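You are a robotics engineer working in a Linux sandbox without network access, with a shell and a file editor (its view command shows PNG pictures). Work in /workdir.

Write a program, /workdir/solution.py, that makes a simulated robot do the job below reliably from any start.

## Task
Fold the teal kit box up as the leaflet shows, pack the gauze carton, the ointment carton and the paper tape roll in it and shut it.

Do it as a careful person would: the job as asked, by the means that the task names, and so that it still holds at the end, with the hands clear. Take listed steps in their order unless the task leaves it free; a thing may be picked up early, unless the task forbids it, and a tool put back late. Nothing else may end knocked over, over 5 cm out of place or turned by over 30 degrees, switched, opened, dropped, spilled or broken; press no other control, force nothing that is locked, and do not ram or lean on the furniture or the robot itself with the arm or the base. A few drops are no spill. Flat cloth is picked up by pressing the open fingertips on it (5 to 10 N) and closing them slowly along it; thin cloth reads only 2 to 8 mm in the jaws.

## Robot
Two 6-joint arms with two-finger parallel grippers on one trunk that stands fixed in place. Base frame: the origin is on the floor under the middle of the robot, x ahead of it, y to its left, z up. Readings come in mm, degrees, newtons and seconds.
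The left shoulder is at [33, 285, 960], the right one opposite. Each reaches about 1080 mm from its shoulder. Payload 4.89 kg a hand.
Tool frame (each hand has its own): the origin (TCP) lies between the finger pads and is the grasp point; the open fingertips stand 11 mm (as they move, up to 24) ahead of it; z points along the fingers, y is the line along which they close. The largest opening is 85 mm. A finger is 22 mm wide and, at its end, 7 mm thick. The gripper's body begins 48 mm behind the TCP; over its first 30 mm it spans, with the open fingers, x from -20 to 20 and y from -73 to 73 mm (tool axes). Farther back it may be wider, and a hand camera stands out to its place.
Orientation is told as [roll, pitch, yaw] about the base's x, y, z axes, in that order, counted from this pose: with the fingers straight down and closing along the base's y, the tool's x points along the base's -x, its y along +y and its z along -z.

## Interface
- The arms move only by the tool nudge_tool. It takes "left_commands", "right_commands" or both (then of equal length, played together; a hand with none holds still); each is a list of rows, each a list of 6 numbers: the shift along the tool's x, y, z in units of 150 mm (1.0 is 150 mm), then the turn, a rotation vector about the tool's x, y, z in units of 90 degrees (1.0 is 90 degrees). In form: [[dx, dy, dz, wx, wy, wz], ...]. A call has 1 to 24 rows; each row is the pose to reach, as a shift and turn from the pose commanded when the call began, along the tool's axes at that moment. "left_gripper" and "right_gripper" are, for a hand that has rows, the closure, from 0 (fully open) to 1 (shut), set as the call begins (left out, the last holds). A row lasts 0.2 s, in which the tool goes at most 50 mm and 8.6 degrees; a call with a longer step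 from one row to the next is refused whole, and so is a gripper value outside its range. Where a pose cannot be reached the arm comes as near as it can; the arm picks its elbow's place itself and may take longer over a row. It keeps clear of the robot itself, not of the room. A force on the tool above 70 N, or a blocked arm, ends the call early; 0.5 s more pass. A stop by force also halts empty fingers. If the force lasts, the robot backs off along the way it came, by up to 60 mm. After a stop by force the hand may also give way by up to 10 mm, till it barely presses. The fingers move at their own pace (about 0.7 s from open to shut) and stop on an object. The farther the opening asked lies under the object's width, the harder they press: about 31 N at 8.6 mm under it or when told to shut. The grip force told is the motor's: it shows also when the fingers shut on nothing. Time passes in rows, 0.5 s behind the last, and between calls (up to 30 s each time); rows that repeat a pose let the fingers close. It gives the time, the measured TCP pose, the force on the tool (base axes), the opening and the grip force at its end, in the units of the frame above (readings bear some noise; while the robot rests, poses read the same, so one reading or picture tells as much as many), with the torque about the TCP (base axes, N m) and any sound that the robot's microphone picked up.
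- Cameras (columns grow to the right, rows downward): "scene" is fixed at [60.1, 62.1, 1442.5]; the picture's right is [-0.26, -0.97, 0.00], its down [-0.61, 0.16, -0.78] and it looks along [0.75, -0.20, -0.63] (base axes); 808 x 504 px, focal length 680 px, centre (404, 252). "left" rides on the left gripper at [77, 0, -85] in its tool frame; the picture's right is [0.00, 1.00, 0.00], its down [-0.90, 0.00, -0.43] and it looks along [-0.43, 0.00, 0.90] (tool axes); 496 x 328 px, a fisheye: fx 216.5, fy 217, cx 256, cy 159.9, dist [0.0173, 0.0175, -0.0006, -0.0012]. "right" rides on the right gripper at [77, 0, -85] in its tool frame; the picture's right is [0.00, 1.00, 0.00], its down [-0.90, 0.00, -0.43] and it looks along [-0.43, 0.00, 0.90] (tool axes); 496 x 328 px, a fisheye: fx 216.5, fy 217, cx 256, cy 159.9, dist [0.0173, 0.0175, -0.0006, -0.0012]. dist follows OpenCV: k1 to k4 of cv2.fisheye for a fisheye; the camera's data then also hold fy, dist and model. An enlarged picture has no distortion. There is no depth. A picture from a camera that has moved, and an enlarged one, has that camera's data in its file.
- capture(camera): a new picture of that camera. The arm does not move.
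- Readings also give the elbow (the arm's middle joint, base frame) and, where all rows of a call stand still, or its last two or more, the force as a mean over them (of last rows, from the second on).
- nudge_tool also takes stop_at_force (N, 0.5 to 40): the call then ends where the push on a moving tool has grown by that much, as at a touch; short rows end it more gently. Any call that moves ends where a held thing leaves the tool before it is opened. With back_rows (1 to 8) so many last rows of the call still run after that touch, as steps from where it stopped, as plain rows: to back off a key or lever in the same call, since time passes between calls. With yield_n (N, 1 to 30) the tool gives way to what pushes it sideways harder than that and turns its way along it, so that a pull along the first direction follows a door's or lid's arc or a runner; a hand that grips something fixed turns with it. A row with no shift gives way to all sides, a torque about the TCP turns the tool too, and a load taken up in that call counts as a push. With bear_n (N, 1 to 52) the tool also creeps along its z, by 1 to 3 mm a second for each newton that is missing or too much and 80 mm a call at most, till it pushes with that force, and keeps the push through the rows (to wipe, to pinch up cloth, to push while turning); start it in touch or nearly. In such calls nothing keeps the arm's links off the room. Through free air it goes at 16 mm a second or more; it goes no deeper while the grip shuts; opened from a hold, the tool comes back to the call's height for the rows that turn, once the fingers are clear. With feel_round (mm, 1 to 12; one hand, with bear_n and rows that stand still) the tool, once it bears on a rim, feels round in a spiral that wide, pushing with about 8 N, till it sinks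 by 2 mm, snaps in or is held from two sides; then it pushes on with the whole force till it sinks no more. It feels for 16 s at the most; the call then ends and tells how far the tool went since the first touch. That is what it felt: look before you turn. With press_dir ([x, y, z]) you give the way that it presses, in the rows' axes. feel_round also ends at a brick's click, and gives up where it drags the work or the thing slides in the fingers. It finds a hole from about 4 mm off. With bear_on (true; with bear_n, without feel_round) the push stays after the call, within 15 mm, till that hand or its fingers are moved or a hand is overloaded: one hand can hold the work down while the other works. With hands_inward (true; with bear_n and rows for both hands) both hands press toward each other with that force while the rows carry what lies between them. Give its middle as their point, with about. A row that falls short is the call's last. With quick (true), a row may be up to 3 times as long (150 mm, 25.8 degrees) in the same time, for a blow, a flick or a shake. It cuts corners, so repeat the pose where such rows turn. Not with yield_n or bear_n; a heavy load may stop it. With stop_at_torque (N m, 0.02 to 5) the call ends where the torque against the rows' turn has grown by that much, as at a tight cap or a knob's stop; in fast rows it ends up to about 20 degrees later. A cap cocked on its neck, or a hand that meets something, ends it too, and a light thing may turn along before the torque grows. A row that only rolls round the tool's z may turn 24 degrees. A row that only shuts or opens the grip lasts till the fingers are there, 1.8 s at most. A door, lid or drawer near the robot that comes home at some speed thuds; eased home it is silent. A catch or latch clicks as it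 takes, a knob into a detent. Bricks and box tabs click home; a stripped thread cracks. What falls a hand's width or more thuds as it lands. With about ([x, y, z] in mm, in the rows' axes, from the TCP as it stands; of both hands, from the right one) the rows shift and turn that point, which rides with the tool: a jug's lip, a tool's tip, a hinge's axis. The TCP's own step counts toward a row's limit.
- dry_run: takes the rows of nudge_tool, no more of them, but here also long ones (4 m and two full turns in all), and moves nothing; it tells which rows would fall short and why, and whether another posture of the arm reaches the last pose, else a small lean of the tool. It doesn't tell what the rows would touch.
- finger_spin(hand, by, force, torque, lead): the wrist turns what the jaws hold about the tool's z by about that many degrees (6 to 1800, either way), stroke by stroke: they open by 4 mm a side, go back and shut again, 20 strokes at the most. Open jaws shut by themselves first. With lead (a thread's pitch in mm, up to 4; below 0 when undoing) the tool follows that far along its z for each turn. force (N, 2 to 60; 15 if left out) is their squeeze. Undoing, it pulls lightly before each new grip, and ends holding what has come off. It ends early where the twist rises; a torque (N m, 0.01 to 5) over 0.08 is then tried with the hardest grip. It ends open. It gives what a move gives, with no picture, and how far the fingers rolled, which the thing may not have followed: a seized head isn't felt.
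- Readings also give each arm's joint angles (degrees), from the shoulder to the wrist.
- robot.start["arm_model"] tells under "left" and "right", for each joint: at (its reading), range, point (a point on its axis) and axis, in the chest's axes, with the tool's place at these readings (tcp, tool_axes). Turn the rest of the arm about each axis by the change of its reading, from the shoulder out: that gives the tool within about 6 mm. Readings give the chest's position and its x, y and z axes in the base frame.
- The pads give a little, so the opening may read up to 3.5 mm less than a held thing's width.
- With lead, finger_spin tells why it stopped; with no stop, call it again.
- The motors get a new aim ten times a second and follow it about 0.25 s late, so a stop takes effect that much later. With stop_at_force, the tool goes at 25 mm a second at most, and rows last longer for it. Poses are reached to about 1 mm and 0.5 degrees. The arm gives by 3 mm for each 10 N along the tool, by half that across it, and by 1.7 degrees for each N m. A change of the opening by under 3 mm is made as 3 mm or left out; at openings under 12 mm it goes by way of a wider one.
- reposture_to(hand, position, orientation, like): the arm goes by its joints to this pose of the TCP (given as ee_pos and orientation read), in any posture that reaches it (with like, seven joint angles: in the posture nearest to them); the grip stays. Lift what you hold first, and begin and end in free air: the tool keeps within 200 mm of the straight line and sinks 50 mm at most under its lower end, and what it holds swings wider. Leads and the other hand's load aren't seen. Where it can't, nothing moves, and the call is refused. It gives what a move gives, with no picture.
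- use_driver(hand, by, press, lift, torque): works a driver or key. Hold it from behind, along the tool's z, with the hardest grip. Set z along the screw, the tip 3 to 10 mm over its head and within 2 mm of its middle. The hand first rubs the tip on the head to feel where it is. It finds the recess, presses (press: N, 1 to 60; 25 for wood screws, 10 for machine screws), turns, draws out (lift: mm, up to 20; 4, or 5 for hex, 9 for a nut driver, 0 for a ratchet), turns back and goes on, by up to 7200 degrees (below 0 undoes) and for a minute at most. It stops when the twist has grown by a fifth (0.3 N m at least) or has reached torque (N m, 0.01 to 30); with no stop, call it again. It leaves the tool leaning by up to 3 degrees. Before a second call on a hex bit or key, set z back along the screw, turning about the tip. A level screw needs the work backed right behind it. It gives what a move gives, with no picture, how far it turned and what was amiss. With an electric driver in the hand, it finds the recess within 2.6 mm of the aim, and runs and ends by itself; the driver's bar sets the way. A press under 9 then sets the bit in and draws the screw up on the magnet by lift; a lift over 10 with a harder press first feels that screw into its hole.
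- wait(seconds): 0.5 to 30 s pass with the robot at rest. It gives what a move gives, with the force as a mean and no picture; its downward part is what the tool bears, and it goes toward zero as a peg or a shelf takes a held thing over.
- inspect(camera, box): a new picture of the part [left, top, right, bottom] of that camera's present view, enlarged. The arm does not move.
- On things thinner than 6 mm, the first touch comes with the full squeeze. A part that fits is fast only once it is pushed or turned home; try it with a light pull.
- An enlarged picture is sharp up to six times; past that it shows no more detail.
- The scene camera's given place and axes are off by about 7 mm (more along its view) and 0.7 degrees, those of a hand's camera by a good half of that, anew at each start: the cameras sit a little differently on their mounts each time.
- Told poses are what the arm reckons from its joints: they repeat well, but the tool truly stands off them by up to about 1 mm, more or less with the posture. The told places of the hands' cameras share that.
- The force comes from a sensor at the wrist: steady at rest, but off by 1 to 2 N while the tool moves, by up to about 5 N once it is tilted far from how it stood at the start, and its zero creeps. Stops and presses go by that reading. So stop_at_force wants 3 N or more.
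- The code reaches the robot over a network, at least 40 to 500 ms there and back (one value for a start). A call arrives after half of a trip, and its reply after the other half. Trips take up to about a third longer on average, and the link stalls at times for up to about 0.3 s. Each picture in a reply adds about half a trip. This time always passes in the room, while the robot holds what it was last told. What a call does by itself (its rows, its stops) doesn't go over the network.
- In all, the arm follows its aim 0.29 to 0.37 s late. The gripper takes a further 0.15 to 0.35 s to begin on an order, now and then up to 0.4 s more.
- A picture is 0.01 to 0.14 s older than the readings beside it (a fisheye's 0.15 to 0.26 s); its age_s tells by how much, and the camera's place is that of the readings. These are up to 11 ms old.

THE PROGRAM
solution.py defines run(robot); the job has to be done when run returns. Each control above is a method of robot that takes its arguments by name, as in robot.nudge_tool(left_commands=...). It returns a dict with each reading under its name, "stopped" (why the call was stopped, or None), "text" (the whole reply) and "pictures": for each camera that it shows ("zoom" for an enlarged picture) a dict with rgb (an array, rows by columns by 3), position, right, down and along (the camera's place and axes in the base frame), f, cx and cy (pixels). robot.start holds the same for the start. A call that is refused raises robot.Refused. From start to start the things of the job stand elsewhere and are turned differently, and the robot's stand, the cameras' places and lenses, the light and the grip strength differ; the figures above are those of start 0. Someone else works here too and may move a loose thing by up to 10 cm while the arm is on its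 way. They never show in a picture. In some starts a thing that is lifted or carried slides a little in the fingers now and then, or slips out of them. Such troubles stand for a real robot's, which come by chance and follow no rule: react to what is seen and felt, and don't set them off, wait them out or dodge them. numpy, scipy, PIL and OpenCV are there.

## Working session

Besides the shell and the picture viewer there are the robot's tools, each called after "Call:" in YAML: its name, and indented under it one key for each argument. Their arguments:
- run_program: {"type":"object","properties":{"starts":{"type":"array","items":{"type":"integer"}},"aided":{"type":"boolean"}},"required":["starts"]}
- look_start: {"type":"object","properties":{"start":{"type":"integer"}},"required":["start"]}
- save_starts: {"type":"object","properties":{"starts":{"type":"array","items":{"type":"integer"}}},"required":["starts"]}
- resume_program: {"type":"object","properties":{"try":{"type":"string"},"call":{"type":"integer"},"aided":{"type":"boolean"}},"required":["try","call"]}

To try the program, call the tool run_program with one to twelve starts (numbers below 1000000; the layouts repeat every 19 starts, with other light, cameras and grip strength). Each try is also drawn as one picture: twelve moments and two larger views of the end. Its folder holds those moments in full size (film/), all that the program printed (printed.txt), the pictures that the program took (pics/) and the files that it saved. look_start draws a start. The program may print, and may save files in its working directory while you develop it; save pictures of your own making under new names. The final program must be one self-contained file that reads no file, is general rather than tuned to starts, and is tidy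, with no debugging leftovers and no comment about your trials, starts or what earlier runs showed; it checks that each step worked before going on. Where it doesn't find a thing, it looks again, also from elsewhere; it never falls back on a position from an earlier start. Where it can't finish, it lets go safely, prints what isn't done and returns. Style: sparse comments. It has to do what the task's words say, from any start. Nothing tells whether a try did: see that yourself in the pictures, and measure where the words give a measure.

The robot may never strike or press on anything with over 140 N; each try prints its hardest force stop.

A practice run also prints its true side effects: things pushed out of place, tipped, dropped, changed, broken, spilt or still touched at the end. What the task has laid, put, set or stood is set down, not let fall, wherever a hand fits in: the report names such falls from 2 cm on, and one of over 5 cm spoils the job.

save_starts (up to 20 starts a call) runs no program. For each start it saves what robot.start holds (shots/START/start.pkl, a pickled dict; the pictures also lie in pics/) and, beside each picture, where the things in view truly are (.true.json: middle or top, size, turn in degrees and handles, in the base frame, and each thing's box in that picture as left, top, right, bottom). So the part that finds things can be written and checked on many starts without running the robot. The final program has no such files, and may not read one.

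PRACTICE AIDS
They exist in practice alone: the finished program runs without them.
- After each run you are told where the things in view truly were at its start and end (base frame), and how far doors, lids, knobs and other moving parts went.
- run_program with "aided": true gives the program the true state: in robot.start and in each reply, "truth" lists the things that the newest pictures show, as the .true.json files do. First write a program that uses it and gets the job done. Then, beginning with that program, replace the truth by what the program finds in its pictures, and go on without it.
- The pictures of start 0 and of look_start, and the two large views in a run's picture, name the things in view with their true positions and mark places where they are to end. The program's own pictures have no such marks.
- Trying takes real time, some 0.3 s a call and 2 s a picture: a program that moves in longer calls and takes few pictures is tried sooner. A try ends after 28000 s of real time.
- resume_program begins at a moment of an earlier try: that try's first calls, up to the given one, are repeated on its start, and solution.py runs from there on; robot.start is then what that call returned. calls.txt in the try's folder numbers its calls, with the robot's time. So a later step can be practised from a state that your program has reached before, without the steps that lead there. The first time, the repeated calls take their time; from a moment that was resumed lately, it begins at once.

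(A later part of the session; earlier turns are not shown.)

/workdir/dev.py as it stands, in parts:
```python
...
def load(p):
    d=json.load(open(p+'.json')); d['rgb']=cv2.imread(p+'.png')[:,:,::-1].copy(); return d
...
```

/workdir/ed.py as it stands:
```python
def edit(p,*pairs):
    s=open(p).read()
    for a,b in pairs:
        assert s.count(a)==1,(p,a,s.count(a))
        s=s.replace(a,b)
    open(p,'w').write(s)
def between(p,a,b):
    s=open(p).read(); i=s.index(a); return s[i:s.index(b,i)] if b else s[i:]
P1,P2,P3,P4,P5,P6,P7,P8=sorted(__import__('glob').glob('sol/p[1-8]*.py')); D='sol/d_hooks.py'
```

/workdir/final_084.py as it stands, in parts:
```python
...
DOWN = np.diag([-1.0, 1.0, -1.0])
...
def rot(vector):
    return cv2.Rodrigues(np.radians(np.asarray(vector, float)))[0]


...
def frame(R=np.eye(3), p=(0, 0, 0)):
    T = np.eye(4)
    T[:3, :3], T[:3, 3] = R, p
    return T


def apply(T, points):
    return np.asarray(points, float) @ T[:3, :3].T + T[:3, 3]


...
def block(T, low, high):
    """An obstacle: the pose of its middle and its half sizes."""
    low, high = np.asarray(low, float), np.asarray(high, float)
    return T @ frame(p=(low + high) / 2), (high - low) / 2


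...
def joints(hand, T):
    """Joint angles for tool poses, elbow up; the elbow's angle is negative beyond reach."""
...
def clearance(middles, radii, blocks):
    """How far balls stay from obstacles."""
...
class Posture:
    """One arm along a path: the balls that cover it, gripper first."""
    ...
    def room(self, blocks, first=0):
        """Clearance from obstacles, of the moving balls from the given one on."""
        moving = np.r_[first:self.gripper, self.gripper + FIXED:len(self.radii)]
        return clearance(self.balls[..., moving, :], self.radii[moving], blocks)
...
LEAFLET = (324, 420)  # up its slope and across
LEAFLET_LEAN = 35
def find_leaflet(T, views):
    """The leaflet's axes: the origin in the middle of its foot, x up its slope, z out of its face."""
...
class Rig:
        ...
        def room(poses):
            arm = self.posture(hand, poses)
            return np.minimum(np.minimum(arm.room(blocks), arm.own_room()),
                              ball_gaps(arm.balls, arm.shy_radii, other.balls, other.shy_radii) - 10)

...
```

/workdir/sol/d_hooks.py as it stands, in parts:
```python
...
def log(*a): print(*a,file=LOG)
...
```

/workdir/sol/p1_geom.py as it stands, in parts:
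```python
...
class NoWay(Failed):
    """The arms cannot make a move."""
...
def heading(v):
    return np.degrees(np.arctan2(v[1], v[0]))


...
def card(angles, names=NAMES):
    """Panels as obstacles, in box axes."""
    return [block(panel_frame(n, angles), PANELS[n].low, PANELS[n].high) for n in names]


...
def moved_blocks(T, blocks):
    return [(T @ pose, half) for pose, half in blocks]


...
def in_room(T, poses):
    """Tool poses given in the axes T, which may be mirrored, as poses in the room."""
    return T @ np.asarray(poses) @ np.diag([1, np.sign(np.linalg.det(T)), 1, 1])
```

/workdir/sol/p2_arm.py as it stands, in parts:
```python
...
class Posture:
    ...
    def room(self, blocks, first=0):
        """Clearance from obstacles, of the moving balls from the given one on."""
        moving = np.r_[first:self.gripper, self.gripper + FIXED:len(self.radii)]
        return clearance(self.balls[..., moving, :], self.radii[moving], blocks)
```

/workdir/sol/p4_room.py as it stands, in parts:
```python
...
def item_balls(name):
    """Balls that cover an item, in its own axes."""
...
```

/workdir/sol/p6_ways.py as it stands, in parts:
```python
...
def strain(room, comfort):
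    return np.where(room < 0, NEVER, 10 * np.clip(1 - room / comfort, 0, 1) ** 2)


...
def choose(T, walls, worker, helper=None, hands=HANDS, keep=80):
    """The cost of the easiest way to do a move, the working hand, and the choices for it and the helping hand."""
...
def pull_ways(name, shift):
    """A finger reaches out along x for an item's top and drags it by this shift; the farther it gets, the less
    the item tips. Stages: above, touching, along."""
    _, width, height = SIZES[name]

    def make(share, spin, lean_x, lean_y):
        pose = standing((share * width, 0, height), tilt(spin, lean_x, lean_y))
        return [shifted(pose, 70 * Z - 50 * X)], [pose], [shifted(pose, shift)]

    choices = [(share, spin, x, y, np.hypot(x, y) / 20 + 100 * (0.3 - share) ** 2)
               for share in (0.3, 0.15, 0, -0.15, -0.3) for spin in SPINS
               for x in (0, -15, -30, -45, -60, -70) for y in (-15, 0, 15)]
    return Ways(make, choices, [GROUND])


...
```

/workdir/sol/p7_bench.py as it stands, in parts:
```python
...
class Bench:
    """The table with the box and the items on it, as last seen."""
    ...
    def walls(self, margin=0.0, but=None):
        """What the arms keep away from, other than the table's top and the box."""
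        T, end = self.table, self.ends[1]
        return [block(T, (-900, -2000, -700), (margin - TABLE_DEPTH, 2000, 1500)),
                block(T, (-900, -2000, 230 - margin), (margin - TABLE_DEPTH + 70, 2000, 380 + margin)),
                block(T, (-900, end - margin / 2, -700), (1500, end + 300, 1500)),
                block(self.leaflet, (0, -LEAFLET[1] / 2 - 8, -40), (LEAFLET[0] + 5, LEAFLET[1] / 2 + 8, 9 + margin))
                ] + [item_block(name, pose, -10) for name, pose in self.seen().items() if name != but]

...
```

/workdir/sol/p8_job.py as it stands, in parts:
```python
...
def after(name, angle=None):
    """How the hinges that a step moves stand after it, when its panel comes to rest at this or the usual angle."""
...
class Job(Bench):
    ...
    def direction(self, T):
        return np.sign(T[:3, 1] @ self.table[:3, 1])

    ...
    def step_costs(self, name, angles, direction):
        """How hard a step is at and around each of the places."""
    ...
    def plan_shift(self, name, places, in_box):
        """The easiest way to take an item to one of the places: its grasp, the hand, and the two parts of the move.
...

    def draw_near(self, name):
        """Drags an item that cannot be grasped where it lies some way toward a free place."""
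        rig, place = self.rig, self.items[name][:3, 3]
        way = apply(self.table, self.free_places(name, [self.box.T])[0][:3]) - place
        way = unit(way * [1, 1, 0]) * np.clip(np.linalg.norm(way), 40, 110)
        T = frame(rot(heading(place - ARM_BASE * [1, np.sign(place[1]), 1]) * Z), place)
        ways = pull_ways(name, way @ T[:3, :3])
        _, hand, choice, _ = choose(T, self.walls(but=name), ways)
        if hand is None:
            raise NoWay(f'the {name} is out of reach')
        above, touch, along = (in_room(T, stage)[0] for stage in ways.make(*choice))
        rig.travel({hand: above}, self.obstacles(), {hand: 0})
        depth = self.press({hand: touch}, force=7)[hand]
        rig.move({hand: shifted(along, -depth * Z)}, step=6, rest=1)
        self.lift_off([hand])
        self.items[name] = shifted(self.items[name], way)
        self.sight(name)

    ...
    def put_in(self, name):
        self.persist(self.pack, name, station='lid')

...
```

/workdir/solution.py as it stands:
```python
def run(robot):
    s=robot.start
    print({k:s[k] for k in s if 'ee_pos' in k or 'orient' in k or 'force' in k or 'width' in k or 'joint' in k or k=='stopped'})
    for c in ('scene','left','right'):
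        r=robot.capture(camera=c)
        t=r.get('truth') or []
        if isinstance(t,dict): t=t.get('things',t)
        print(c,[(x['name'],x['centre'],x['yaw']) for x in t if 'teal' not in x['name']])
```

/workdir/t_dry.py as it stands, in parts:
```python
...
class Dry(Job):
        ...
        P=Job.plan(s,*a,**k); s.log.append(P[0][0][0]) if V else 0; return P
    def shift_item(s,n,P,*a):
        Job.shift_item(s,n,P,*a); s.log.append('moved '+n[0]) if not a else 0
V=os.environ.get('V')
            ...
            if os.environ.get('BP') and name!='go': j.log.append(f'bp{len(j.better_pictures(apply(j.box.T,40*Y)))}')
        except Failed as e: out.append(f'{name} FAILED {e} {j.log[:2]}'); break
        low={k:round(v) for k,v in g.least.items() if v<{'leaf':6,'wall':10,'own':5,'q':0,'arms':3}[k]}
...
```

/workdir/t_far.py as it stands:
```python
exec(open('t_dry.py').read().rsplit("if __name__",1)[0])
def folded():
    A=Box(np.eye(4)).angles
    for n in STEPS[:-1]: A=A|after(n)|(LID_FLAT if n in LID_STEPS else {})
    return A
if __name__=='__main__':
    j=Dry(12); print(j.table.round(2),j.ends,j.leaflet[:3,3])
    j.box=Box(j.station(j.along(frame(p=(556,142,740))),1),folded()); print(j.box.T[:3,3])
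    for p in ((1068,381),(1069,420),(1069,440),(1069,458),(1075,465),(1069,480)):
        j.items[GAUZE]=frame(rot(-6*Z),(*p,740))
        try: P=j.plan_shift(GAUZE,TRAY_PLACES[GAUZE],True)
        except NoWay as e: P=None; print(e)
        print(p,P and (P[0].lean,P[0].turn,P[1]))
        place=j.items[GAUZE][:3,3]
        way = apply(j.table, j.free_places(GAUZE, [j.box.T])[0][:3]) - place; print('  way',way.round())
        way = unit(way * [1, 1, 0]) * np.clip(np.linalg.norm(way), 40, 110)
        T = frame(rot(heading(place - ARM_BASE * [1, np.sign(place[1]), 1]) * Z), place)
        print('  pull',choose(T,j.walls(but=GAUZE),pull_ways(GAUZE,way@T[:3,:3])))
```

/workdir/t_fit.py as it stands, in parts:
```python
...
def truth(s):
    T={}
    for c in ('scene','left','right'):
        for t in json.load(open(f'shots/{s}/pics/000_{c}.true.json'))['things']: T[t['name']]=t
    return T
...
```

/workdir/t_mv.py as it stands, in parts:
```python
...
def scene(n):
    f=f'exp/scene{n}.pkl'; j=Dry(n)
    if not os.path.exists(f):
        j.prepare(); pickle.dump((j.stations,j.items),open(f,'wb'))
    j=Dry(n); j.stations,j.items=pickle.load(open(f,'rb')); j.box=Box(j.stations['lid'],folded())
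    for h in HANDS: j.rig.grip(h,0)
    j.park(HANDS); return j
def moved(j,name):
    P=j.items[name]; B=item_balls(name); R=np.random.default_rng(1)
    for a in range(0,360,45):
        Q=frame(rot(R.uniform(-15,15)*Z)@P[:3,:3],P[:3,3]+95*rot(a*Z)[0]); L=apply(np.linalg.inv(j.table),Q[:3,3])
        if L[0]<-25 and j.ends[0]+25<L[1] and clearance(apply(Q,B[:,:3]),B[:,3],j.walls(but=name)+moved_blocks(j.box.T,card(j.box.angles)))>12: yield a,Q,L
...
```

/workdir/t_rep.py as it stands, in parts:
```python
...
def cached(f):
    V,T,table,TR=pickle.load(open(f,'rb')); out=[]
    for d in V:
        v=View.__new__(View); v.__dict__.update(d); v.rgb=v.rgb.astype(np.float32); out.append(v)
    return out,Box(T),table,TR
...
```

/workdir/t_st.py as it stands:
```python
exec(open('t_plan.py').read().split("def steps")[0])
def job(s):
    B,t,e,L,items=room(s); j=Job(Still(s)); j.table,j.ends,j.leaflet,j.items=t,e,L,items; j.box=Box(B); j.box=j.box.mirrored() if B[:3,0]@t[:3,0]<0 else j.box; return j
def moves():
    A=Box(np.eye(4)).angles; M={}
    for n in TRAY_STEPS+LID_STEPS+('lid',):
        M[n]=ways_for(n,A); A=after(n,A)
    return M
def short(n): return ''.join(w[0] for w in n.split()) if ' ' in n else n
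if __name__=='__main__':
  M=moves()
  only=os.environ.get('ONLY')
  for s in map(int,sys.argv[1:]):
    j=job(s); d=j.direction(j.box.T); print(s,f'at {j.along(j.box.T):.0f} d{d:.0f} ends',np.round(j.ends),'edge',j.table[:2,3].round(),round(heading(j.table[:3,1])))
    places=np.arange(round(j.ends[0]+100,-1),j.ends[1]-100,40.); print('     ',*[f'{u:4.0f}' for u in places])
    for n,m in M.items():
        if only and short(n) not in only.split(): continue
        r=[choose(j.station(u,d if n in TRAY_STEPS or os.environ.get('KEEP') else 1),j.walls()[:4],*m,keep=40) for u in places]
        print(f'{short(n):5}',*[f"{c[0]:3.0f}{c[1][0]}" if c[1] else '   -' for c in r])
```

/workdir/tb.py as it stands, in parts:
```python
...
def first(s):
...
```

```bash
cd /workdir && cp final_084.py solution.py && export OMP_NUM_THREADS=1 && cat mv.txt; ls runs/087_start134/pics | head; cat > t_lf.py <<'EOF'
exec(open('t_rep.py').read().rsplit("if __name__",1)[0])
def true_leaflet(t):
    F=frame(rot((t['yaw']-90)*Z),t['centre'])@frame(rot([0,-90-LEAFLET_LEAN,0])@np.diag([1,1,-1]))
    return F@frame(p=-LEAFLET[0]/2*X)
def lblock(F,m=0): return [block(F,(0,-LEAFLET[1]/2-8,-40),(LEAFLET[0]+5,LEAFLET[1]/2+8,9+m))]
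if __name__=='__main__':
    t=truth(1)['leaflet']; print(t); F=true_leaflet(t); print(F.round(2)); print(room(1)[3].round(2))
    P=frame(Rotation.from_euler('xyz',[30.7,-34.9,-135.4],degrees=True).as_matrix()@DOWN,[791.4,-161.3,793.0])
    a=Posture('left',P,0); print(joints('left',P))
    for k in range(a.gripper,len(a.radii)): 
        c=clearance(a.balls[k:k+1],a.radii[k:k+1],lblock(F))
        if c<60: print(k-a.gripper,round(float(c)),apply(np.linalg.inv(F),a.balls[k]).round())
    for f in sorted(glob.glob('sv/*.pkl')):
        V,box,table,TR=cached(f)
        if 'leaflet' not in TR: continue
        F=true_leaflet(TR['leaflet']); E=find_leaflet(table,V)
        print(f[3:-4],int(f.split('start')[1][:-4])%19,apply(np.linalg.inv(F)@E,[(324,-210,0),(324,210,0)]).round().tolist())
EOF
python t_lf.py
```

```text
0 18 2 o0(-293,-76) o315(-322,-143)
1 19 3
2 20 3 o0(-356,-155) o270(-451,-250)
3 18 1
4 18 1 g0(-355,-137)
5 20 2 o45(-260,-60)
6 18 2 g0(-72,-100)
7 21 2 g0(-374,-48) g315(-401,-115)
8 18 2
9 17 2
10 19 2 o0(-271,-108) o45(-204,-80) o315(-299,-175)
11 18 1 g315(-294,-55)
12 19 3 g270(-382,-103)
442_scene.json
442_scene.png
443_left.json
443_left.png
444_right.json
444_right.png
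{'name': 'leaflet', 'centre': [952.0, 31.0, 873.0], 'size': [420.0, 193.0, 265.0], 'yaw': -45.0, 'tilt': 0, 'foot_top_z': [740.0, 1005.0], 'box': [349, 176, 513, 360]}
[[  0.4   0.7  -0.6 886.3]
 [  0.4  -0.7  -0.6 -34.7]
 [  0.8   0.    0.6 740.3]
 [  0.    0.    0.    1. ]]
[[  0.4   0.7  -0.6 881.4]
 [  0.4  -0.7  -0.6 -42.1]
 [  0.8   0.    0.6 740. ]
 [  0.    0.    0.    1. ]]
[ 20.1  67.1  52.7 139.5  48.5 -97.9]
16 16 [ 187. -246.   64.]
17 58 [ 153. -219.  113.]
062_start59 2 [[328.0, -206.0, -6.0], [324.0, 214.0, 0.0]]
062_start62 5 [[327.0, -196.0, -5.0], [322.0, 224.0, 3.0]]
062_start64 7 [[324.0, -199.0, -1.0], [324.0, 221.0, 0.0]]
062_start66 9 [[324.0, -202.0, -0.0], [325.0, 218.0, -1.0]]
064_start46 8 [[325.0, -200.0, -2.0], [324.0, 220.0, -1.0]]
064_start50 12 [[326.0, -200.0, -4.0], [325.0, 220.0, -1.0]]
064_start55 17 [[323.0, -213.0, 1.0], [325.0, 207.0, -2.0]]
064_start56 18 [[325.0, -204.0, -2.0], [325.0, 216.0, -2.0]]
064_start60 3 [[325.0, -209.0, -2.0], [332.0, 211.0, -11.0]]
064_start63 6 [[325.0, -201.0, -1.0], [322.0, 219.0, 2.0]]
064_start77 1 [[322.0, -205.0, 2.0], [324.0, 215.0, -1.0]]
067_start100 5 [[327.0, -199.0, -5.0], [323.0, 221.0, 1.0]]
067_start101 6 [[325.0, -198.0, -1.0], [325.0, 222.0, -2.0]]
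067_start102 7 [[325.0, -202.0, -2.0], [326.0, 218.0, -3.0]]
067_start103 8 [[324.0, -211.0, 0.0], [323.0, 209.0, 1.0]]
067_start104 9 [[325.0, -197.0, -1.0], [324.0, 223.0, -1.0]]
067_start107 12 [[324.0, -203.0, -1.0], [325.0, 217.0, -2.0]]
067_start109 14 [[326.0, -200.0, -3.0], [323.0, 220.0, 1.0]]
074_start112 17 [[323.0, -202.0, 2.0], [325.0, 218.0, -2.0]]
074_start113 18 [[325.0, -203.0, -2.0], [325.0, 217.0, -1.0]]
074_start115 1 [[324.0, -206.0, -1.0], [324.0, 214.0, -1.0]]
074_start116 2 [[326.0, -205.0, -4.0], [322.0, 215.0, 2.0]]
074_start117 3 [[323.0, -208.0, 1.0], [330.0, 212.0, -9.0]]
074_start119 5 [[327.0, -199.0, -5.0], [324.0, 221.0, 0.0]]
074_start120 6 [[326.0, -205.0, -3.0], [323.0, 215.0, 1.0]]
074_start121 7 [[324.0, -201.0, -0.0], [324.0, 219.0, -1.0]]
074_start122 8 [[325.0, -200.0, -2.0], [324.0, 220.0, -1.0]]
074_start123 9 [[324.0, -204.0, -1.0], [325.0, 216.0, -2.0]]
```

View /workdir/runs/087_start134/pics/442_scene.png

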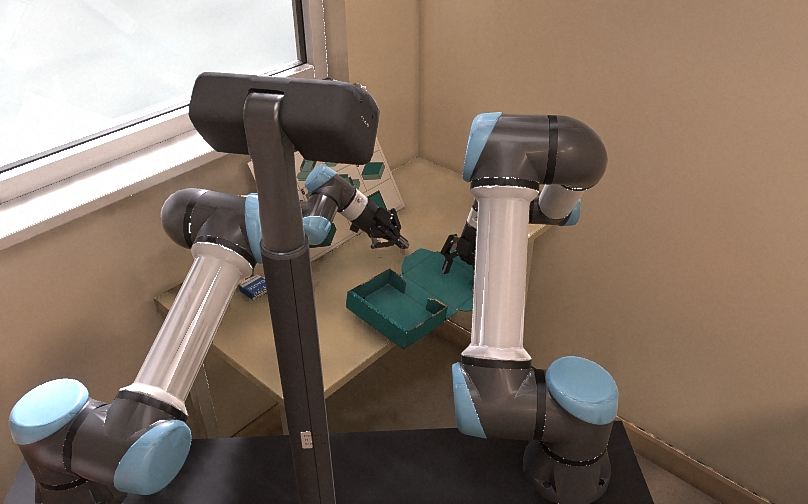

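```bash
cd /workdir && export OMP_NUM_THREADS=1 && cat ed.py; sleep 100; cat mv.txt; pgrep -f t_mv.py; grep -n "shy_radii\|\.room(\|SHYNESS" sol/p*.py
```

```text
def edit(p,*pairs):
    s=open(p).read()
    for a,b in pairs:
        assert s.count(a)==1,(p,a,s.count(a))
        s=s.replace(a,b)
    open(p,'w').write(s)
def between(p,a,b):
    s=open(p).read(); i=s.index(a); return s[i:s.index(b,i)] if b else s[i:]
P1,P2,P3,P4,P5,P6,P7,P8=sorted(__import__('glob').glob('sol/p[1-8]*.py')); D='sol/d_hooks.py'
0 18 2 o0(-293,-76) o315(-322,-143)
1 19 3
2 20 3 o0(-356,-155) o270(-451,-250)
3 18 1
4 18 1 g0(-355,-137)
5 20 2 o45(-260,-60)
6 18 2 g0(-72,-100)
7 21 2 g0(-374,-48) g315(-401,-115)
8 18 2
9 17 2
10 19 2 o0(-271,-108) o45(-204,-80) o315(-299,-175)
11 18 1 g315(-294,-55)
12 19 3 g270(-382,-103)
13 15 2 o315(-296,-87)
14 12 2 o315(-132,-61)
15 21 2 o0(-328,-92) o45(-261,-64) o315(-356,-160)
5449
sol/p2_arm.py:36:SHYNESS = np.r_[[22] * 5, 10, 20, 52, 32, [0] * 7, 26, 0, [2] * 6]  # the robot keeps the other arm so much farther off
sol/p2_arm.py:112:        self.shy_radii = np.r_[grip[:, 3], ARM_RADII + SHYNESS]
sol/p5_rig.py:10:    return poses[np.minimum(Posture(hand, poses, WIDEST).room(blocks), 60).argmax()]
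sol/p5_rig.py:182:            return np.minimum(np.minimum(arm.room(blocks), arm.own_room()),
sol/p5_rig.py:183:                              ball_gaps(arm.balls, arm.shy_radii, other.balls, other.shy_radii) - 10)
sol/p6_ways.py:42:            costs[batch] += (strain(arm.own_room().min(1), 40) + strain(arm.room(walls).min(1), 25)
sol/p6_ways.py:43:                             + strain(arm.room(tall, arm.gripper).min(1), 25))
sol/p6_ways.py:47:        return costs[good], [self.choices[k] for k in good], arm.balls[:, :, PADS - 2:], arm.shy_radii[PADS - 2:]
sol/p6_ways.py:60:            others, other_radii = idle.balls[None, None], idle.shy_radii + 12
```

```bash
cd /workdir && export OMP_NUM_THREADS=1 && while pgrep -f t_mv.py >/dev/null; do sleep 5; done; tail -3 mv.txt; cat > /tmp/e1.py <<'EOF'
from ed import *
edit(P2,("SHYNESS = np.r_[[22] * 5, 10, 20, 52, 32, [0] * 7, 26, 0, [2] * 6]  # the robot keeps the other arm so much farther off",
         "SHYNESS = np.r_[[22] * 5, 10, 20, 52, 32, [0] * 7, 26, 0, [2] * 6]  # margins against the room and the other arm"),
        ("return clearance(self.balls[..., moving, :], self.radii[moving], blocks)","return clearance(self.balls[..., moving, :], self.shy_radii[moving], blocks)"))
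edit(P7,("(0, -LEAFLET[1] / 2 - 8, -40), (LEAFLET[0] + 5, LEAFLET[1] / 2 + 8, 9 + margin))","(0, -side - 14, -40), (LEAFLET[0] + 5, side + 5, 9 + margin))"),
        ("T, end = self.table, self.ends[1]\n","T, end, side = self.table, self.ends[1], LEAFLET[1] / 2\n"))
edit(P6,("for x in (0, -15, -30, -45, -60, -70) for y in (-15, 0, 15)]","for x in (0, -15, -30, -45, -60, -70) for y in range(-45, 46, 15)]"))
edit(P8,(between(P8,'    def draw_near','        above, touch, along = (in_room(T, stage)[0]'),'''    def open_ways(self, name):
        """Shifts over the table by which an item meets nothing; those toward the front edge and the robot first."""
        pose, balls = self.items[name], item_balls(name)
        blocks = self.walls(but=name) + moved_blocks(self.box.T, card(self.box.angles))
        shifts = np.array([length * rot(turn * Z)[0] for length in (50, 100) for turn in range(0, 360, 20)])
        room = np.min([clearance(apply(pose, balls[:, :3]) + share * shifts[:, None], balls[:, 3], blocks)
                       for share in (0.5, 1)], 0)
        ends = apply(np.linalg.inv(self.table), pose[:3, 3] + shifts)
        costs = (np.linalg.norm(ends - (-120, self.ends[0] + 400, 0), axis=1) / 10
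                 + strain(np.minimum(room - 5, -ends[:, 0] - 45), 50))
        return [shifts[k] for k in np.argsort(costs) if costs[k] < NEVER]

    def draw_near(self, name):
        """Drags an item that cannot be grasped where it lies some way into the open."""
        rig, place = self.rig, self.items[name][:3, 3]
        T = frame(rot(heading(place - ARM_BASE * [1, np.sign(place[1]), 1]) * Z), place)
        for way in self.open_ways(name)[:12]:
            ways = pull_ways(name, way @ T[:3, :3])
            _, hand, choice, _ = choose(T, self.walls(but=name), ways)
            if hand:
                break
        else:
            raise NoWay(f'the {name} is out of reach')
'''))
EOF
PYTHONPATH=. python /tmp/e1.py && cat > t_mv2.py <<'EOF'
exec(open('t_mv.py').read().rsplit("if __name__",1)[0])
import copy
_dn=Job.draw_near
def dn(s,name):
    p=s.items[name][:3,3]; _dn(s,name); s.log.append(f"pull{((s.items[name][:3,3]-p)@s.table[:3,:2]).round().astype(int).tolist()}")
Dry.draw_near=dn; Dry.take_stock=lambda s,n:None
for n in map(int,sys.argv[1:]):
    j0=scene(n); out=[]; t0=time.time(); cnt=0
    for name in SIZES:
        P=j0.items[name]
        for a,Q,L in list(moved(j0,name)):
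            j0.items[name]=Q; cnt+=1
            try: ok=j0.plan_shift(name,TRAY_PLACES[name],True)
            except NoWay: ok=None
            if ok: continue
            j=scene(n); j.items[name]=Q; j.log=[]
            try: j.put_in(name); r='ok'
            except Failed as e: r=f'FAILED {e}'
            out.append(f"\n   {name[0]}{a}({L[0]:.0f},{L[1]-j.ends[1]:.0f}) {r} {' '.join(j.log)[:150]}")
        j0.items[name]=P
    print(n,cnt,round(time.time()-t0),*out,flush=True)
EOF
timeout 500 python t_mv2.py $(seq 0 18)
```

```text
16 16 1
17 15 4 g315(-368,-71)
18 15 3Traceback (most recent call last):
  File "/workdir/t_mv2.py", line 17, in <module>
    try: j.put_in(name); r='ok'
         ~~~~~~~~^^^^^^
  File "sol/p8_job.py", line 598, in put_in
    self.persist(self.pack, name, station='lid')
    ~~~~~~~~~~~~^^^^^^^^^^^^^^^^^^^^^^^^^^^^^^^^
  File "sol/p8_job.py", line 570, in persist
    if action(*names):
       ~~~~~~^^^^^^^^
  File "sol/p8_job.py", line 497, in pack
    self.shift_item(name, TRAY_PLACES[name], in_box=True)
    ~~~~~~~~~~~~~~~^^^^^^^^^^^^^^^^^^^^^^^^^^^^^^^^^^^^^^
TypeError: Dry.shift_item() got an unexpected keyword argument 'in_box'
```

```bash
cd /workdir && export OMP_NUM_THREADS=1 && python - <<'EOF'
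s=open('t_dry.py').read()
s=s.replace("""    def shift_item(s,n,P,*a):
        Job.shift_item(s,n,P,*a); s.log.append('moved '+n[0]) if not a else 0""","""    def shift_item(s,n,P,in_box=False):
        Job.shift_item(s,n,P,in_box); s.log.append('moved '+n[0]) if not in_box else s.log.append('lid') if P[0][1]>100 else 0
    def take_stock(s,n): s.stale=False""")
open('t_dry.py','w').write(s)
EOF
timeout 570 python t_mv2.py $(seq 0 18)
```

```text
A step has to be done again: the ointment carton is out of reach.
A step has to be done again: the ointment carton is out of reach.
A step has to be done again: the ointment carton is out of reach.
A step has to be done again: the ointment carton is out of reach.
A step has to be done again: the ointment carton is out of reach.
A step has to be done again: the ointment carton is out of reach.
A step has to be done again: the ointment carton is out of reach.
A step has to be done again: the ointment carton is out of reach.
A step has to be done again: the ointment carton is out of reach.
A step has to be done again: the ointment carton is out of reach.
A step has to be done again: the ointment carton is out of reach.
A step has to be done again: the ointment carton is out of reach.
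0 18 65 
   o0(-293,-76) FAILED the ointment carton is out of reach TROUBLE the ointment carton is out of reach shift_item/dn/draw_near TROUBLE the ointment carton is out of reach shift_item/dn/draw_near TROUBLE the oi 
   o315(-322,-143) FAILED the ointment carton is out of reach TROUBLE the ointment carton is out of reach shift_item/dn/draw_near TROUBLE the ointment carton is out of reach shift_item/dn/draw_near TROUBLE the oi
1 19 4 
   g315(-475,-801) ok lid
2 20 8 
   g0(-111,-80) ok lid 
   o0(-356,-155) ok pull[65, -76] 
   o270(-451,-250) ok pull[98, 18]
3 18 2
4 17 4 
   g0(-355,-137) ok pull[70, -71] 
   g45(-288,-110) ok lid
5 20 8 
   g0(-477,-733) ok lid 
   g270(-477,-867) ok lid 
   o45(-260,-60) ok pull[9, -100]
6 18 6 
   g0(-72,-100) ok pull[-34, -94] 
   g315(-139,-128) ok lid
7 21 5 
   g0(-374,-48) ok pull[42, -91] 
   g90(-239,-48) ok lid 
   g315(-401,-115) ok pull[71, -71]
8 18 5 
   g315(-475,-800) ok lid
9 17 5 
   g0(-410,-103) ok lid 
   g315(-438,-170) ok lid
10 19 5 
   o0(-271,-108) ok pull[42, -91] 
   o45(-204,-80) ok pull[9, -100] 
   o315(-299,-175) ok pull[71, -71]
11 18 3 
   g315(-294,-55) ok pull[9, -100]
12 19 6 
   g270(-382,-103) ok pull[64, -76] pull[64, -76]
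13 15 5 
   o315(-296,-87) ok pull[42, -91]
14 12 4 
   o315(-132,-61) ok pull[1, -100]
A step has to be done again: the ointment carton is out of reach.
A step has to be done again: the ointment carton is out of reach.
A step has to be done again: the ointment carton is out of reach.
A step has to be done again: the ointment carton is out of reach.
A step has to be done again: the ointment carton is out of reach.
A step has to be done again: the ointment carton is out of reach.
A step has to be done again: the ointment carton is out of reach.
A step has to be done again: the ointment carton is out of reach.
A step has to be done again: the ointment carton is out of reach.
A step has to be done again: the ointment carton is out of reach.
A step has to be done again: the ointment carton is out of reach.
A step has to be done again: the ointment carton is out of reach.
A step has to be done again: the ointment carton is out of reach.
A step has to be done again: the ointment carton is out of reach.
A step has to be done again: the ointment carton is out of reach.
A step has to be done again: the ointment carton is out of reach.
A step has to be done again: the ointment carton is out of reach.
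A step has to be done again: the ointment carton is out of reach.
15 21 103 
   g0(-189,-92) ok lid 
   o0(-328,-92) FAILED the ointment carton is out of reach TROUBLE the ointment carton is out of reach shift_item/dn/draw_near TROUBLE the ointment carton is out of reach shift_item/dn/draw_near TROUBLE the oi 
   o45(-261,-64) FAILED the ointment carton is out of reach TROUBLE the ointment carton is out of reach shift_item/dn/draw_near TROUBLE the ointment carton is out of reach shift_item/dn/draw_near TROUBLE the oi 
   o315(-356,-160) FAILED the ointment carton is out of reach TROUBLE the ointment carton is out of reach shift_item/dn/draw_near TROUBLE the ointment carton is out of reach shift_item/dn/draw_near TROUBLE the oi
16 15 2
A step has to be done again: the gauze carton is out of reach.
A step has to be done again: the gauze carton is out of reach.
A step has to be done again: the gauze carton is out of reach.
A step has to be done again: the gauze carton is out of reach.
A step has to be done again: the gauze carton is out of reach.
A step has to be done again: the gauze carton is out of reach.
17 15 40 
   g270(-340,-138) ok lid 
   g315(-368,-71) FAILED the gauze carton is out of reach TROUBLE the gauze carton is out of reach shift_item/dn/draw_near TROUBLE the gauze carton is out of reach shift_item/dn/draw_near TROUBLE the gauze ca
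18 15 8
```

```bash
cd /workdir && export OMP_NUM_THREADS=1 && cat > t_mv3.py <<'EOF'
exec(open('t_mv.py').read().rsplit("if __name__",1)[0])
for n,name,aa in ((0,OINTMENT,0),(0,OINTMENT,315),(15,OINTMENT,0),(15,OINTMENT,45),(15,OINTMENT,315),(17,GAUZE,315)):
    j=scene(n); Q=next(Q for a,Q,L in moved(j,name) if a==aa); j.items[name]=Q; place=Q[:3,3]
    base=ARM_BASE*[1,np.sign(place[1]),1]; T=frame(rot(heading(place-base)*Z),place)
    ways=pull_ways(name,np.array([-5.,0,0])); hand='left' if place[1]>0 else 'right'
    poses=in_room(T,ways.paths); q=joints(hand,poses); slack=np.minimum(q-JOINT_LOW,JOINT_HIGH-q).min(1)
    ok=slack.min(1)>0; print(n,name,aa,place.round(),'reach',np.linalg.norm((place-base)[:2]).round(),'open',len(j.open_ways(name)),'choices',len(ways.choices),'joint ok',ok.sum(),'best elbow',slack[:,2].max().round(1), 'elbow ok',(slack[:,2]>0).sum())
    if ok.any():
        arm=Posture(hand,poses[ok],0); W=j.walls(but=name); R=np.array([arm.room([w]).min(1) for w in W]); k=R.min(0).argmax(); print('   ',R[:,k].round(),np.array(ways.choices)[ok][k],slack[ok][k].round())
    else:
        k=slack.min(1).argmax(); print('   ',ways.choices[k],slack[k].round())
EOF
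python t_mv3.py
```

```text
0 ointment carton 0 [1200. -297.  740.] reach 1147.0 open 22 choices 1980 joint ok 0 best elbow -17.2 elbow ok 0
    (-0.3, 30, -60, 0) [ 82.   8. -17. 101.  61. 137.]
0 ointment carton 315 [1172. -230.  740.] reach 1128.0 open 32 choices 1980 joint ok 0 best elbow -11.8 elbow ok 0
    (-0.3, 30, -60, 0) [ 79.   8. -12.  95.  61. 137.]
15 ointment carton 0 [1202. -253.  740.] reach 1154.0 open 25 choices 1980 joint ok 0 best elbow -19.4 elbow ok 0
    (-0.3, 30, -60, 0) [ 80.   9. -19. 104.  61. 138.]
15 ointment carton 45 [1174. -320.  740.] reach 1119.0 open 20 choices 1980 joint ok 0 best elbow -9.0 elbow ok 0
    (-0.3, 30, -60, 0) [ 84.   8.  -9.  93.  62. 137.]
15 ointment carton 315 [1174. -186.  740.] reach 1139.0 open 28 choices 1980 joint ok 0 best elbow -14.8 elbow ok 0
    (-0.3, 30, -60, 0) [ 77.   8. -15.  98.  61. 137.]
17 gauze carton 315 [1187. -319.  740.] reach 1132.0 open 24 choices 2000 joint ok 0 best elbow -10.4 elbow ok 0
    (-0.3, 30, -60, 0) [ 84.   8. -10.  94.  62. 137.]
```

```bash
cd /workdir && export OMP_NUM_THREADS=1; python t_dry.py $(seq 0 18) > dry.txt 2>&1; cat dry.txt
```

```text
Still running in the background as job /tmp/bash_jobs.1000/5c7651649951 (pid 5791).
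```

```bash
cd /workdir && for i in $(seq 110); do pgrep -f t_dry.py >/dev/null || break; sleep 5; done; cut -c1-330 dry.txt
```

```text
0 calls 257 rows 2858 cpu 107 [-151, -151, -151, -151, -151, -151, -151] prep:views8; fw:{'wall': 9}
1 calls 299 rows 3345 cpu 93 [42, 42, 42, 42, 42, -156, -156] prep:views8 moved p; fs:{'wall': 5}; O:{'wall': 9}
2 calls 276 rows 3067 cpu 146 [-99, -99, -99, -99, -99, -297, -297] prep:views7 moved p; fs:{'wall': 10}
3 calls 316 rows 3625 cpu 91 [-275, -77, -77, -77, -77, -363, -363] prep:views8; fs:{'wall': 5}; fw:{'wall': 1}
4 calls 274 rows 3009 cpu 90 [-38, -38, -38, -38, -38, -236, -236] prep:views8 moved p; fs:{'wall': 2}
5 calls 325 rows 3514 cpu 109 [-89, -89, -89, -89, -89, -287, -89] prep:views8 moved g moved p; fs:{'wall': 6}; nw:{'arms': 0}
6 calls 291 rows 3289 cpu 135 [-151, -151, -151, -151, -151, -283, -283] prep:views7 moved p; fw:{'wall': 5}
7 calls 309 rows 3318 cpu 98 [-310, -2, -2, -2, -2, -288, -288] prep:views8 moved p
8 calls 282 rows 3169 cpu 103 [-175, -175, -175, -175, -175, -285, -285] prep:views8 moved g
9 calls 321 rows 3449 cpu 114 [-351, 1, 1, 1, 1, -329, -329] prep:views8 moved p; fs:{'wall': 6}; fw:{'wall': 1}; O:{'wall': 7}
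10 calls 254 rows 2802 cpu 98 [-126, -126, -126, -126, -126, -126, -126] prep:views8
11 calls 271 rows 3029 cpu 101 [-24, -24, -24, -24, -24, -178, -178] prep:views8
12 calls 278 rows 3080 cpu 136 [-201, -113, -113, -113, -113, -355, -135] prep:views7; fs:{'wall': 3}; fw:{'wall': 0}
13 calls 264 rows 2947 cpu 106 [-61, -61, -61, -61, -61, -237, -237] prep:views8; fs:{'wall': 6}
14 calls 289 rows 3223 cpu 152 [-106, -106, -106, -106, -106, -282, -106] prep:views7 moved p; fs:{'wall': 10}
```

```bash
cd /workdir && export OMP_NUM_THREADS=1 && for i in $(seq 110); do pgrep -f t_dry.py >/dev/null || break; sleep 5; done; tail -4 dry.txt | cut -c1-250; grep -h "^stations" runs/06[24]_start*/log.txt | cut -c1-170; ls -d runs/06[24]_start* | sed 's/.*start//' | awk '{printf "%d ", $1%19}'
```

```text
15 calls 276 rows 2933 cpu 102 [-52, -52, -52, -52, -52, -228, -228] prep:views8 moved p
16 calls 326 rows 3554 cpu 90 [-356, -26, -26, -26, -26, -290, -290] prep:views8 moved p; front:{'own': 4}; top:{'own': 4}; fw:{'wall': 3}
17 calls 272 rows 3030 cpu 85 [-96, -96, -96, -96, -96, -272, -272] prep:views8; fs:{'wall': 6}; G:lid
18 calls 20 rows 282 cpu 3 [] prep FAILED no place on the table suits the step for the far side ['views8']
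stations fs:-42 ns:-42 ffe:-42 nfe:-42 fbe:-42 nbe:-42 front:-42 top:-42 inner:-42 back:-42 fw:-218 nw:-218 flap:-218 lid:-218 d 1.0
stations fs:-18 ns:-18 ffe:-18 nfe:-18 fbe:-18 nbe:-18 front:-18 top:-18 inner:-18 back:-18 fw:-238 nw:-238 flap:-238 lid:-40 d 1.0
stations fs:-133 ns:-133 ffe:-133 nfe:-133 fbe:-133 nbe:-133 front:-133 top:-133 inner:-133 back:-133 fw:-133 nw:-133 flap:-133 lid:-133 d 1.0
stations fs:-85 ns:-85 ffe:-85 nfe:-85 fbe:-85 nbe:-85 front:-85 top:-85 inner:-85 back:25 fw:-85 nw:-85 flap:-85 lid:-85 d 1.0
stations fs:-4 ns:-4 ffe:-4 nfe:-4 fbe:-4 nbe:-4 front:-4 top:-4 inner:-4 back:-4 fw:-114 nw:-114 flap:-114 lid:-114 d 1.0
stations fs:-39 ns:-39 ffe:-39 nfe:-39 fbe:-39 nbe:-39 front:-39 top:-39 inner:-39 back:-39 fw:-237 nw:-237 flap:-237 lid:-39 d 1.0
stations fs:-164 ns:-164 ffe:-164 nfe:-164 fbe:-164 nbe:-164 front:-164 top:-164 inner:-164 back:-164 fw:-274 nw:-274 flap:-274 lid:-274 d 1.0
stations fs:-112 ns:-112 ffe:-112 nfe:-112 fbe:-112 nbe:-112 front:-112 top:-112 inner:-112 back:-112 fw:-112 nw:-112 flap:-112 lid:-112 d 1.0
stations fs:-31 ns:-31 ffe:-31 nfe:-31 fbe:-31 nbe:-31 front:-31 top:-31 inner:-31 back:-31 fw:-141 nw:-141 flap:-141 lid:-141 d 1.0
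stations fs:-134 ns:-134 ffe:-134 nfe:-134 fbe:-134 nbe:-134 front:-134 top:-134 inner:-134 back:-332 fw:-332 nw:-332 flap:-332 lid:-134 d 1.0
stations fs:-63 ns:-63 ffe:-63 nfe:-63 fbe:-63 nbe:-63 front:-63 top:-63 inner:-63 back:-63 fw:-217 nw:-217 flap:-217 lid:-217 d 1.0
stations fs:-76 ns:-76 ffe:-76 nfe:-76 fbe:-76 nbe:-76 front:-76 top:-76 inner:-76 back:-76 fw:-274 nw:-274 flap:-274 lid:-274 d 1.0
stations fs:-141 ns:-141 ffe:-141 nfe:-141 fbe:-141 nbe:-141 front:-141 top:-141 inner:-141 back:-141 fw:-317 nw:-119 flap:-119 lid:-119 d -1.0
stations fs:-113 ns:-113 ffe:-113 nfe:-113 fbe:-113 nbe:-113 front:-113 top:-113 inner:-113 back:-113 fw:-113 nw:-113 flap:-113 lid:-113 d 1.0
stations fs:-87 ns:-87 ffe:-87 nfe:-87 fbe:-87 nbe:-87 front:-87 top:-87 inner:-87 back:-87 fw:-285 nw:-285 flap:-285 lid:-65 d -1.0
stations fs:-38 ns:-38 ffe:-38 nfe:-38 fbe:-38 nbe:-38 front:-38 top:-38 inner:-38 back:-38 fw:-214 nw:-214 flap:-214 lid:-214 d 1.0
stations fs:-138 ns:-138 ffe:-138 nfe:-138 fbe:-138 nbe:-138 front:-138 top:-138 inner:-138 back:-138 fw:-138 nw:-138 flap:-138 lid:-138 d 1.0
stations fs:68 ns:68 ffe:68 nfe:68 fbe:68 nbe:68 front:68 top:68 inner:68 back:68 fw:-108 nw:-108 flap:-108 lid:-108 d -1.0
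15 16 2 5 7 9 8 10 11 12 13 17 18 0 3 4 6 1 
```

```bash
cd /workdir && export OMP_NUM_THREADS=1 && cat > /tmp/e2.py <<'EOF'
from ed import *
edit(P2,("  # margins against the room and the other arm","  # the robot keeps the other arm so much farther off"),
        ("        return clearance(self.balls[..., moving, :], self.shy_radii[moving], blocks)",
         "        radii = np.where(moving < self.gripper + UPPER_ARM, self.radii[moving], self.shy_radii[moving])\n        return clearance(self.balls[..., moving, :], radii, blocks)"))
EOF
PYTHONPATH=. python /tmp/e2.py && cat > t_fe.py <<'EOF'
exec(open('t_dry.py').read().rsplit("if __name__",1)[0])
new=Posture.room; neww=Bench.walls
def old(self,blocks,first=0):
    moving = np.r_[first:self.gripper, self.gripper + FIXED:len(self.radii)]
    return clearance(self.balls[..., moving, :], self.radii[moving], blocks)
def oldw(s,*a,**k):
    W=neww(s,*a,**k); W[3]=block(s.leaflet,(0,-218,-40),(329,218,9)); return W
for n in map(int,sys.argv[1:]):
    j=job(n); A=Box(np.eye(4)).angles; out=[]
    for name in STEPS:
        if name in ('far side','far wing'):
            for Posture.room,Bench.walls in ((old,oldw),(new,neww)):
                try: c=j.step_costs(name,A,j.direction(j.box.T) if name in TRAY_STEPS else 1); out.append(f'{short(name)} {c.min():.0f} n{(c<NEVER).sum()}')
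                except NoWay: out.append(f'{short(name)} NONE')
            out.append('|')
        A=A|after(name)|(LID_FLAT if name in LID_STEPS else {})
    print(n,*out,flush=True)
EOF
timeout 570 python t_fe.py 18 $(seq 0 17)
```

```text
18 fs 20 n10 fs NONE | fw 18 n7 fw NONE |
0 fs 7 n21 fs 7 n19 | fw 8 n12 fw 8 n12 |
1 fs 9 n16 fs 11 n13 | fw 10 n14 fw 14 n10 |
2 fs 11 n19 fs 13 n15 | fw 10 n13 fw 11 n7 |
3 fs 11 n12 fs 21 n3 | fw 14 n8 fw 23 n5 |
4 fs 9 n20 fs 10 n17 | fw 10 n13 fw 16 n9 |
5 fs 9 n20 fs 10 n13 | fw 10 n14 fw 19 n9 |
6 fs 11 n16 fs 19 n8 | fw 12 n11 fw 23 n4 |
7 fs 9 n20 fs 10 n13 | fw 11 n14 fw 19 n8 |
8 fs 7 n21 fs 8 n18 | fw 8 n14 fw 13 n9 |
9 fs 9 n18 fs 14 n8 | fw 12 n9 fw 22 n5 |
10 fs 8 n22 fs 9 n19 | fw 9 n13 fw 11 n11 |
11 fs 8 n20 fs 7 n18 | fw 9 n14 fw 13 n9 |
12 fs 17 n15 fs 92 n1 | fw 15 n8 fw 89 n1 |
13 fs 8 n22 fs 8 n18 | fw 8 n13 fw 14 n9 |
14 fs 11 n17 fs 18 n9 | fw 10 n12 fw 20 n6 |
15 fs 9 n22 fs 9 n20 | fw 10 n13 fw 10 n13 |
16 fs 8 n18 fs 11 n11 | fw 9 n9 fw 19 n8 |
17 fs 8 n22 fs 8 n17 | fw 8 n13 fw 14 n9 |
```

```bash
cd /workdir && export OMP_NUM_THREADS=1 && cat > t_lf2.py <<'EOF'
exec(open('t_lf.py').read().rsplit("if __name__",1)[0])
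for d in sorted(glob.glob('runs/0[4-6]*_start*')):
    F=sorted(glob.glob(d+'/v*.pkl'))
    if len(F)<20: continue
    L=[]
    for f in (F[0],F[len(F)//2],F[-1]):
        try: t=pickle.load(open(f,'rb'))[3].get('leaflet')
        except Exception as e: t=None
        if t: L.append((*t['centre'][:2],t['yaw']))
    if L: print(d[5:],int(d.split('start')[1].split('_')[0])%19,(np.array(L[-1])-L[0]).tolist(),end=' | ')
EOF
timeout 500 python t_lf2.py; echo; grep -A1 "fold far side\|fold far wing" runs/064_start56/log.txt
```

```text
040_start1 1 [0.0, 0.0, 0.0] | 043_start1 1 [2.0, 1.0, 0.0] | 043_start12 12 [0.0, 3.0, 1.0] | 043_start2 2 [0.0, 0.0, 0.0] | 043_start4 4 [0.0, 0.0, 0.0] | 043_start9 9 [6.0, -3.0, -1.0] | 047_start22 3 [0.0, 0.0, 0.0] | 047_start24 5 [9.0, 3.0, -2.0] | 047_start26 7 [3.0, 1.0, -1.0] | 047_start27 8 [3.0, 4.0, -2.0] | 047_start29 10 [7.0, 3.0, -2.0] | 047_start37 18 [0.0, 0.0, 0.0] | 051_start25 6 [0.0, 0.0, 0.0] | 051_start30 11 [5.0, 7.0, -2.0] | 051_start32 13 [3.0, 3.0, -1.0] | 051_start33 14 [0.0, 0.0, 0.0] | 051_start34 15 [0.0, 0.0, 0.0] | 051_start37 18 [0.0, 0.0, 0.0] | 052_start25 6 [0.0, 0.0, 0.0] | 053_start35 16 [0.0, 0.0, 0.0] | 053_start36 17 [3.0, 4.0, 0.0] | 053_start39 1 [2.0, 1.0, 0.0] | 053_start40 2 [0.0, 0.0, 0.0] | 053_start41 3 [0.0, 0.0, 0.0] | 053_start52 14 [0.0, 0.0, 0.0] | 059_start42 4 [0.0, 0.0, 0.0] | 059_start43 5 [8.0, 4.0, -2.0] | 059_start44 6 [0.0, 0.0, 0.0] | 059_start45 7 [0.0, 0.0, 0.0] | 059_start47 9 [0.0, 0.0, 0.0] | 059_start58 1 [2.0, 1.0, 0.0] | 062_start53 15 [0.0, 0.0, 0.0] | 062_start54 16 [0.0, 0.0, 0.0] | 062_start59 2 [0.0, 0.0, 0.0] | 062_start62 5 [6.0, 4.0, -2.0] | 062_start64 7 [2.0, 2.0, -1.0] | 062_start66 9 [0.0, 0.0, 0.0] | 064_start46 8 [0.0, 0.0, 0.0] | 064_start48 10 [8.0, 4.0, -2.0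] | 064_start49 11 [0.0, 0.0, 0.0] | 064_start50 12 [0.0, 4.0, 1.0] | 064_start51 13 [0.0, 0.0, 0.0] | 064_start55 17 [0.0, 0.0, 0.0] | 064_start56 18 [0.0, 0.0, 0.0] | 064_start57 0 [0.0, 0.0, 0.0] | 064_start60 3 [0.0, 0.0, 0.0] | 064_start61 4 [0.0, 0.0, 0.0] | 064_start63 6 [0.0, 0.0, 0.0] | 064_start77 1 [7.0, -2.0, 0.0] | 068_start55 17 [0.0, 0.0, 0.0] | 069_start55 17 [0.0, 0.0, 0.0] | 
#104 fold far side 160
   plan l[0,27,30] r[90,-20]
--
#382 fold far wing 172
   plan l[0,35,-30] r[90,20]
```

```bash
cd /workdir && export OMP_NUM_THREADS=1 && cat > t_lf3.py <<'EOF'
exec(open('t_lf.py').read().rsplit("if __name__",1)[0])
import re
for r in sys.argv[1:]:
    d=glob.glob(f'runs/{r}')[0]; last=None; lines=open(d+'/log.txt').read().splitlines(); out=[]; prev=0
    for f in sorted(glob.glob(d+'/v*.pkl')):
        t=pickle.load(open(f,'rb'))[3].get('leaflet'); n=int(f[-7:-4])
        if not t: continue
        v=np.array((*t['centre'][:2],t['yaw']))
        if last is not None and (v!=last).any():
            S=[l for l in lines if re.match(r'#\d+ ',l) and int(l[1:].split()[0])<n]
            out.append(f'{prev}-{n} {(v-last).astype(int).tolist()} [{S[-2]} ; {S[-1]}]')
        last=v; prev=n
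    print(r,int(r.split('start')[1])%19,*out)
EOF
timeout 560 python t_lf3.py 051_start30 051_start32 053_start36 053_start39 059_start43 059_start58 062_start62 062_start64 064_start48 064_start50 064_start77
```

```text
051_start30 11 313-326 [5, 7, -2] [#289 lay_lid_flat ; #305 fold far wing 172]
051_start32 13 309-322 [3, 3, -1] [#283 lay_lid_flat ; #300 fold far wing 172]
053_start36 17 307-320 [3, 4, 0] [#282 lay_lid_flat ; #298 fold far wing 172]
053_start39 1 379-392 [2, 1, 0] [#356 carry ; #371 fold far wing 172]Traceback (most recent call last):
  File "/workdir/t_lf3.py", line 11, in <module>
    out.append(f'{prev}-{n} {(v-last).astype(int).tolist()} [{S[-2]} ; {S[-1]}]')
                                                              ~^^^^
IndexError: list index out of range
```

```bash
cd /workdir && export OMP_NUM_THREADS=1 && sed -i 's/\[{S\[-2\]} ; {S\[-1\]}\]/{S[-1:]}/' t_lf3.py && timeout 560 python t_lf3.py 059_start43 059_start58 062_start62 062_start64 064_start48 064_start50 064_start77; for r in 059_start43 062_start62 062_start64 064_start48 064_start50 064_start77 064_start49 064_start46 064_start57; do echo $r $(grep -A1 "fold far side\|fold far wing" runs/$r/log.txt | tr '\n' ' '); done
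```

```text
059_start43 5 93-3 [8, 4, -2] [] 9-101 [-8, -4, 2] ['#88 drag'] 101-21 [8, 4, -2] [] 55-107 [-8, -4, 2] ['#101 fold far side 160'] 107-70 [8, 4, -2] ['#61 drag'] 190-120 [-8, -4, 2] ['#101 fold far side 160'] 120-201 [8, 4, -2] ['#179 fold far back ear 156'] 253-126 [-8, -4, 2] ['#120 fold near side 157'] 126-267 [8, 4, -2] ['#263 drag'] 361-140 [-8, -4, 2] ['#120 fold near side 157'] 876-892 [8, 4, -2] ['#838 fold far wing 172']
059_start58 1 377-390 [2, 1, 0] ['#369 fold far wing 172']
062_start62 5 376-389 [6, 4, -2] ['#368 fold far wing 172']
062_start64 7 376-389 [2, 2, -1] ['#368 fold far wing 172']
064_start48 10 310-323 [8, 4, -2] ['#302 fold far wing 172']
064_start50 12 407-419 [0, 4, 1] ['#401 shift_item gauze carton']
064_start77 1 375-388 [7, -2, 0] ['#367 fold far wing 172']
059_start43 #101 fold far side 160 plan l[0,35,-30] r[90,20] -- #838 fold far wing 172 plan l[0,27,-30] r[270,20]
062_start62 #102 fold far side 160 plan l[0,35,-30] r[90,20] -- #368 fold far wing 172 plan l[0,27,-30] r[270,20]
062_start64 #87 fold far side 160 plan l[90,27,-30] r[270,20] -- #368 fold far wing 172 plan l[0,27,-30] r[270,20]
064_start48 #56 fold far side 160 plan l[180,43,-30] r[270,20] -- #302 fold far wing 172 plan l[0,35,-30] r[270,20]
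064_start50 #73 fold far side 160 plan l[90,27,-30] r[270,20] -- #313 fold far wing 172 plan l[0,35,-30] r[90,20]
064_start77 #83 fold far side 160 plan l[0,35,30] r[270,-20] -- #367 fold far wing 172 plan l[0,35,-30] r[270,20]
064_start49 #58 fold far side 160 plan l[90,35,-30] r[90,20] -- #301 fold far wing 172 plan l[0,35,-30] r[270,20]
064_start46 #86 fold far side 160 plan l[0,35,-30] r[90,20] -- #354 fold far wing 172 plan l[0,35,-30] r[270,20]
064_start57 #55 fold far side 160 plan l[0,35,-30] r[90,20] -- #293 fold far wing 172 plan l[0,35,-30] r[270,20]
```

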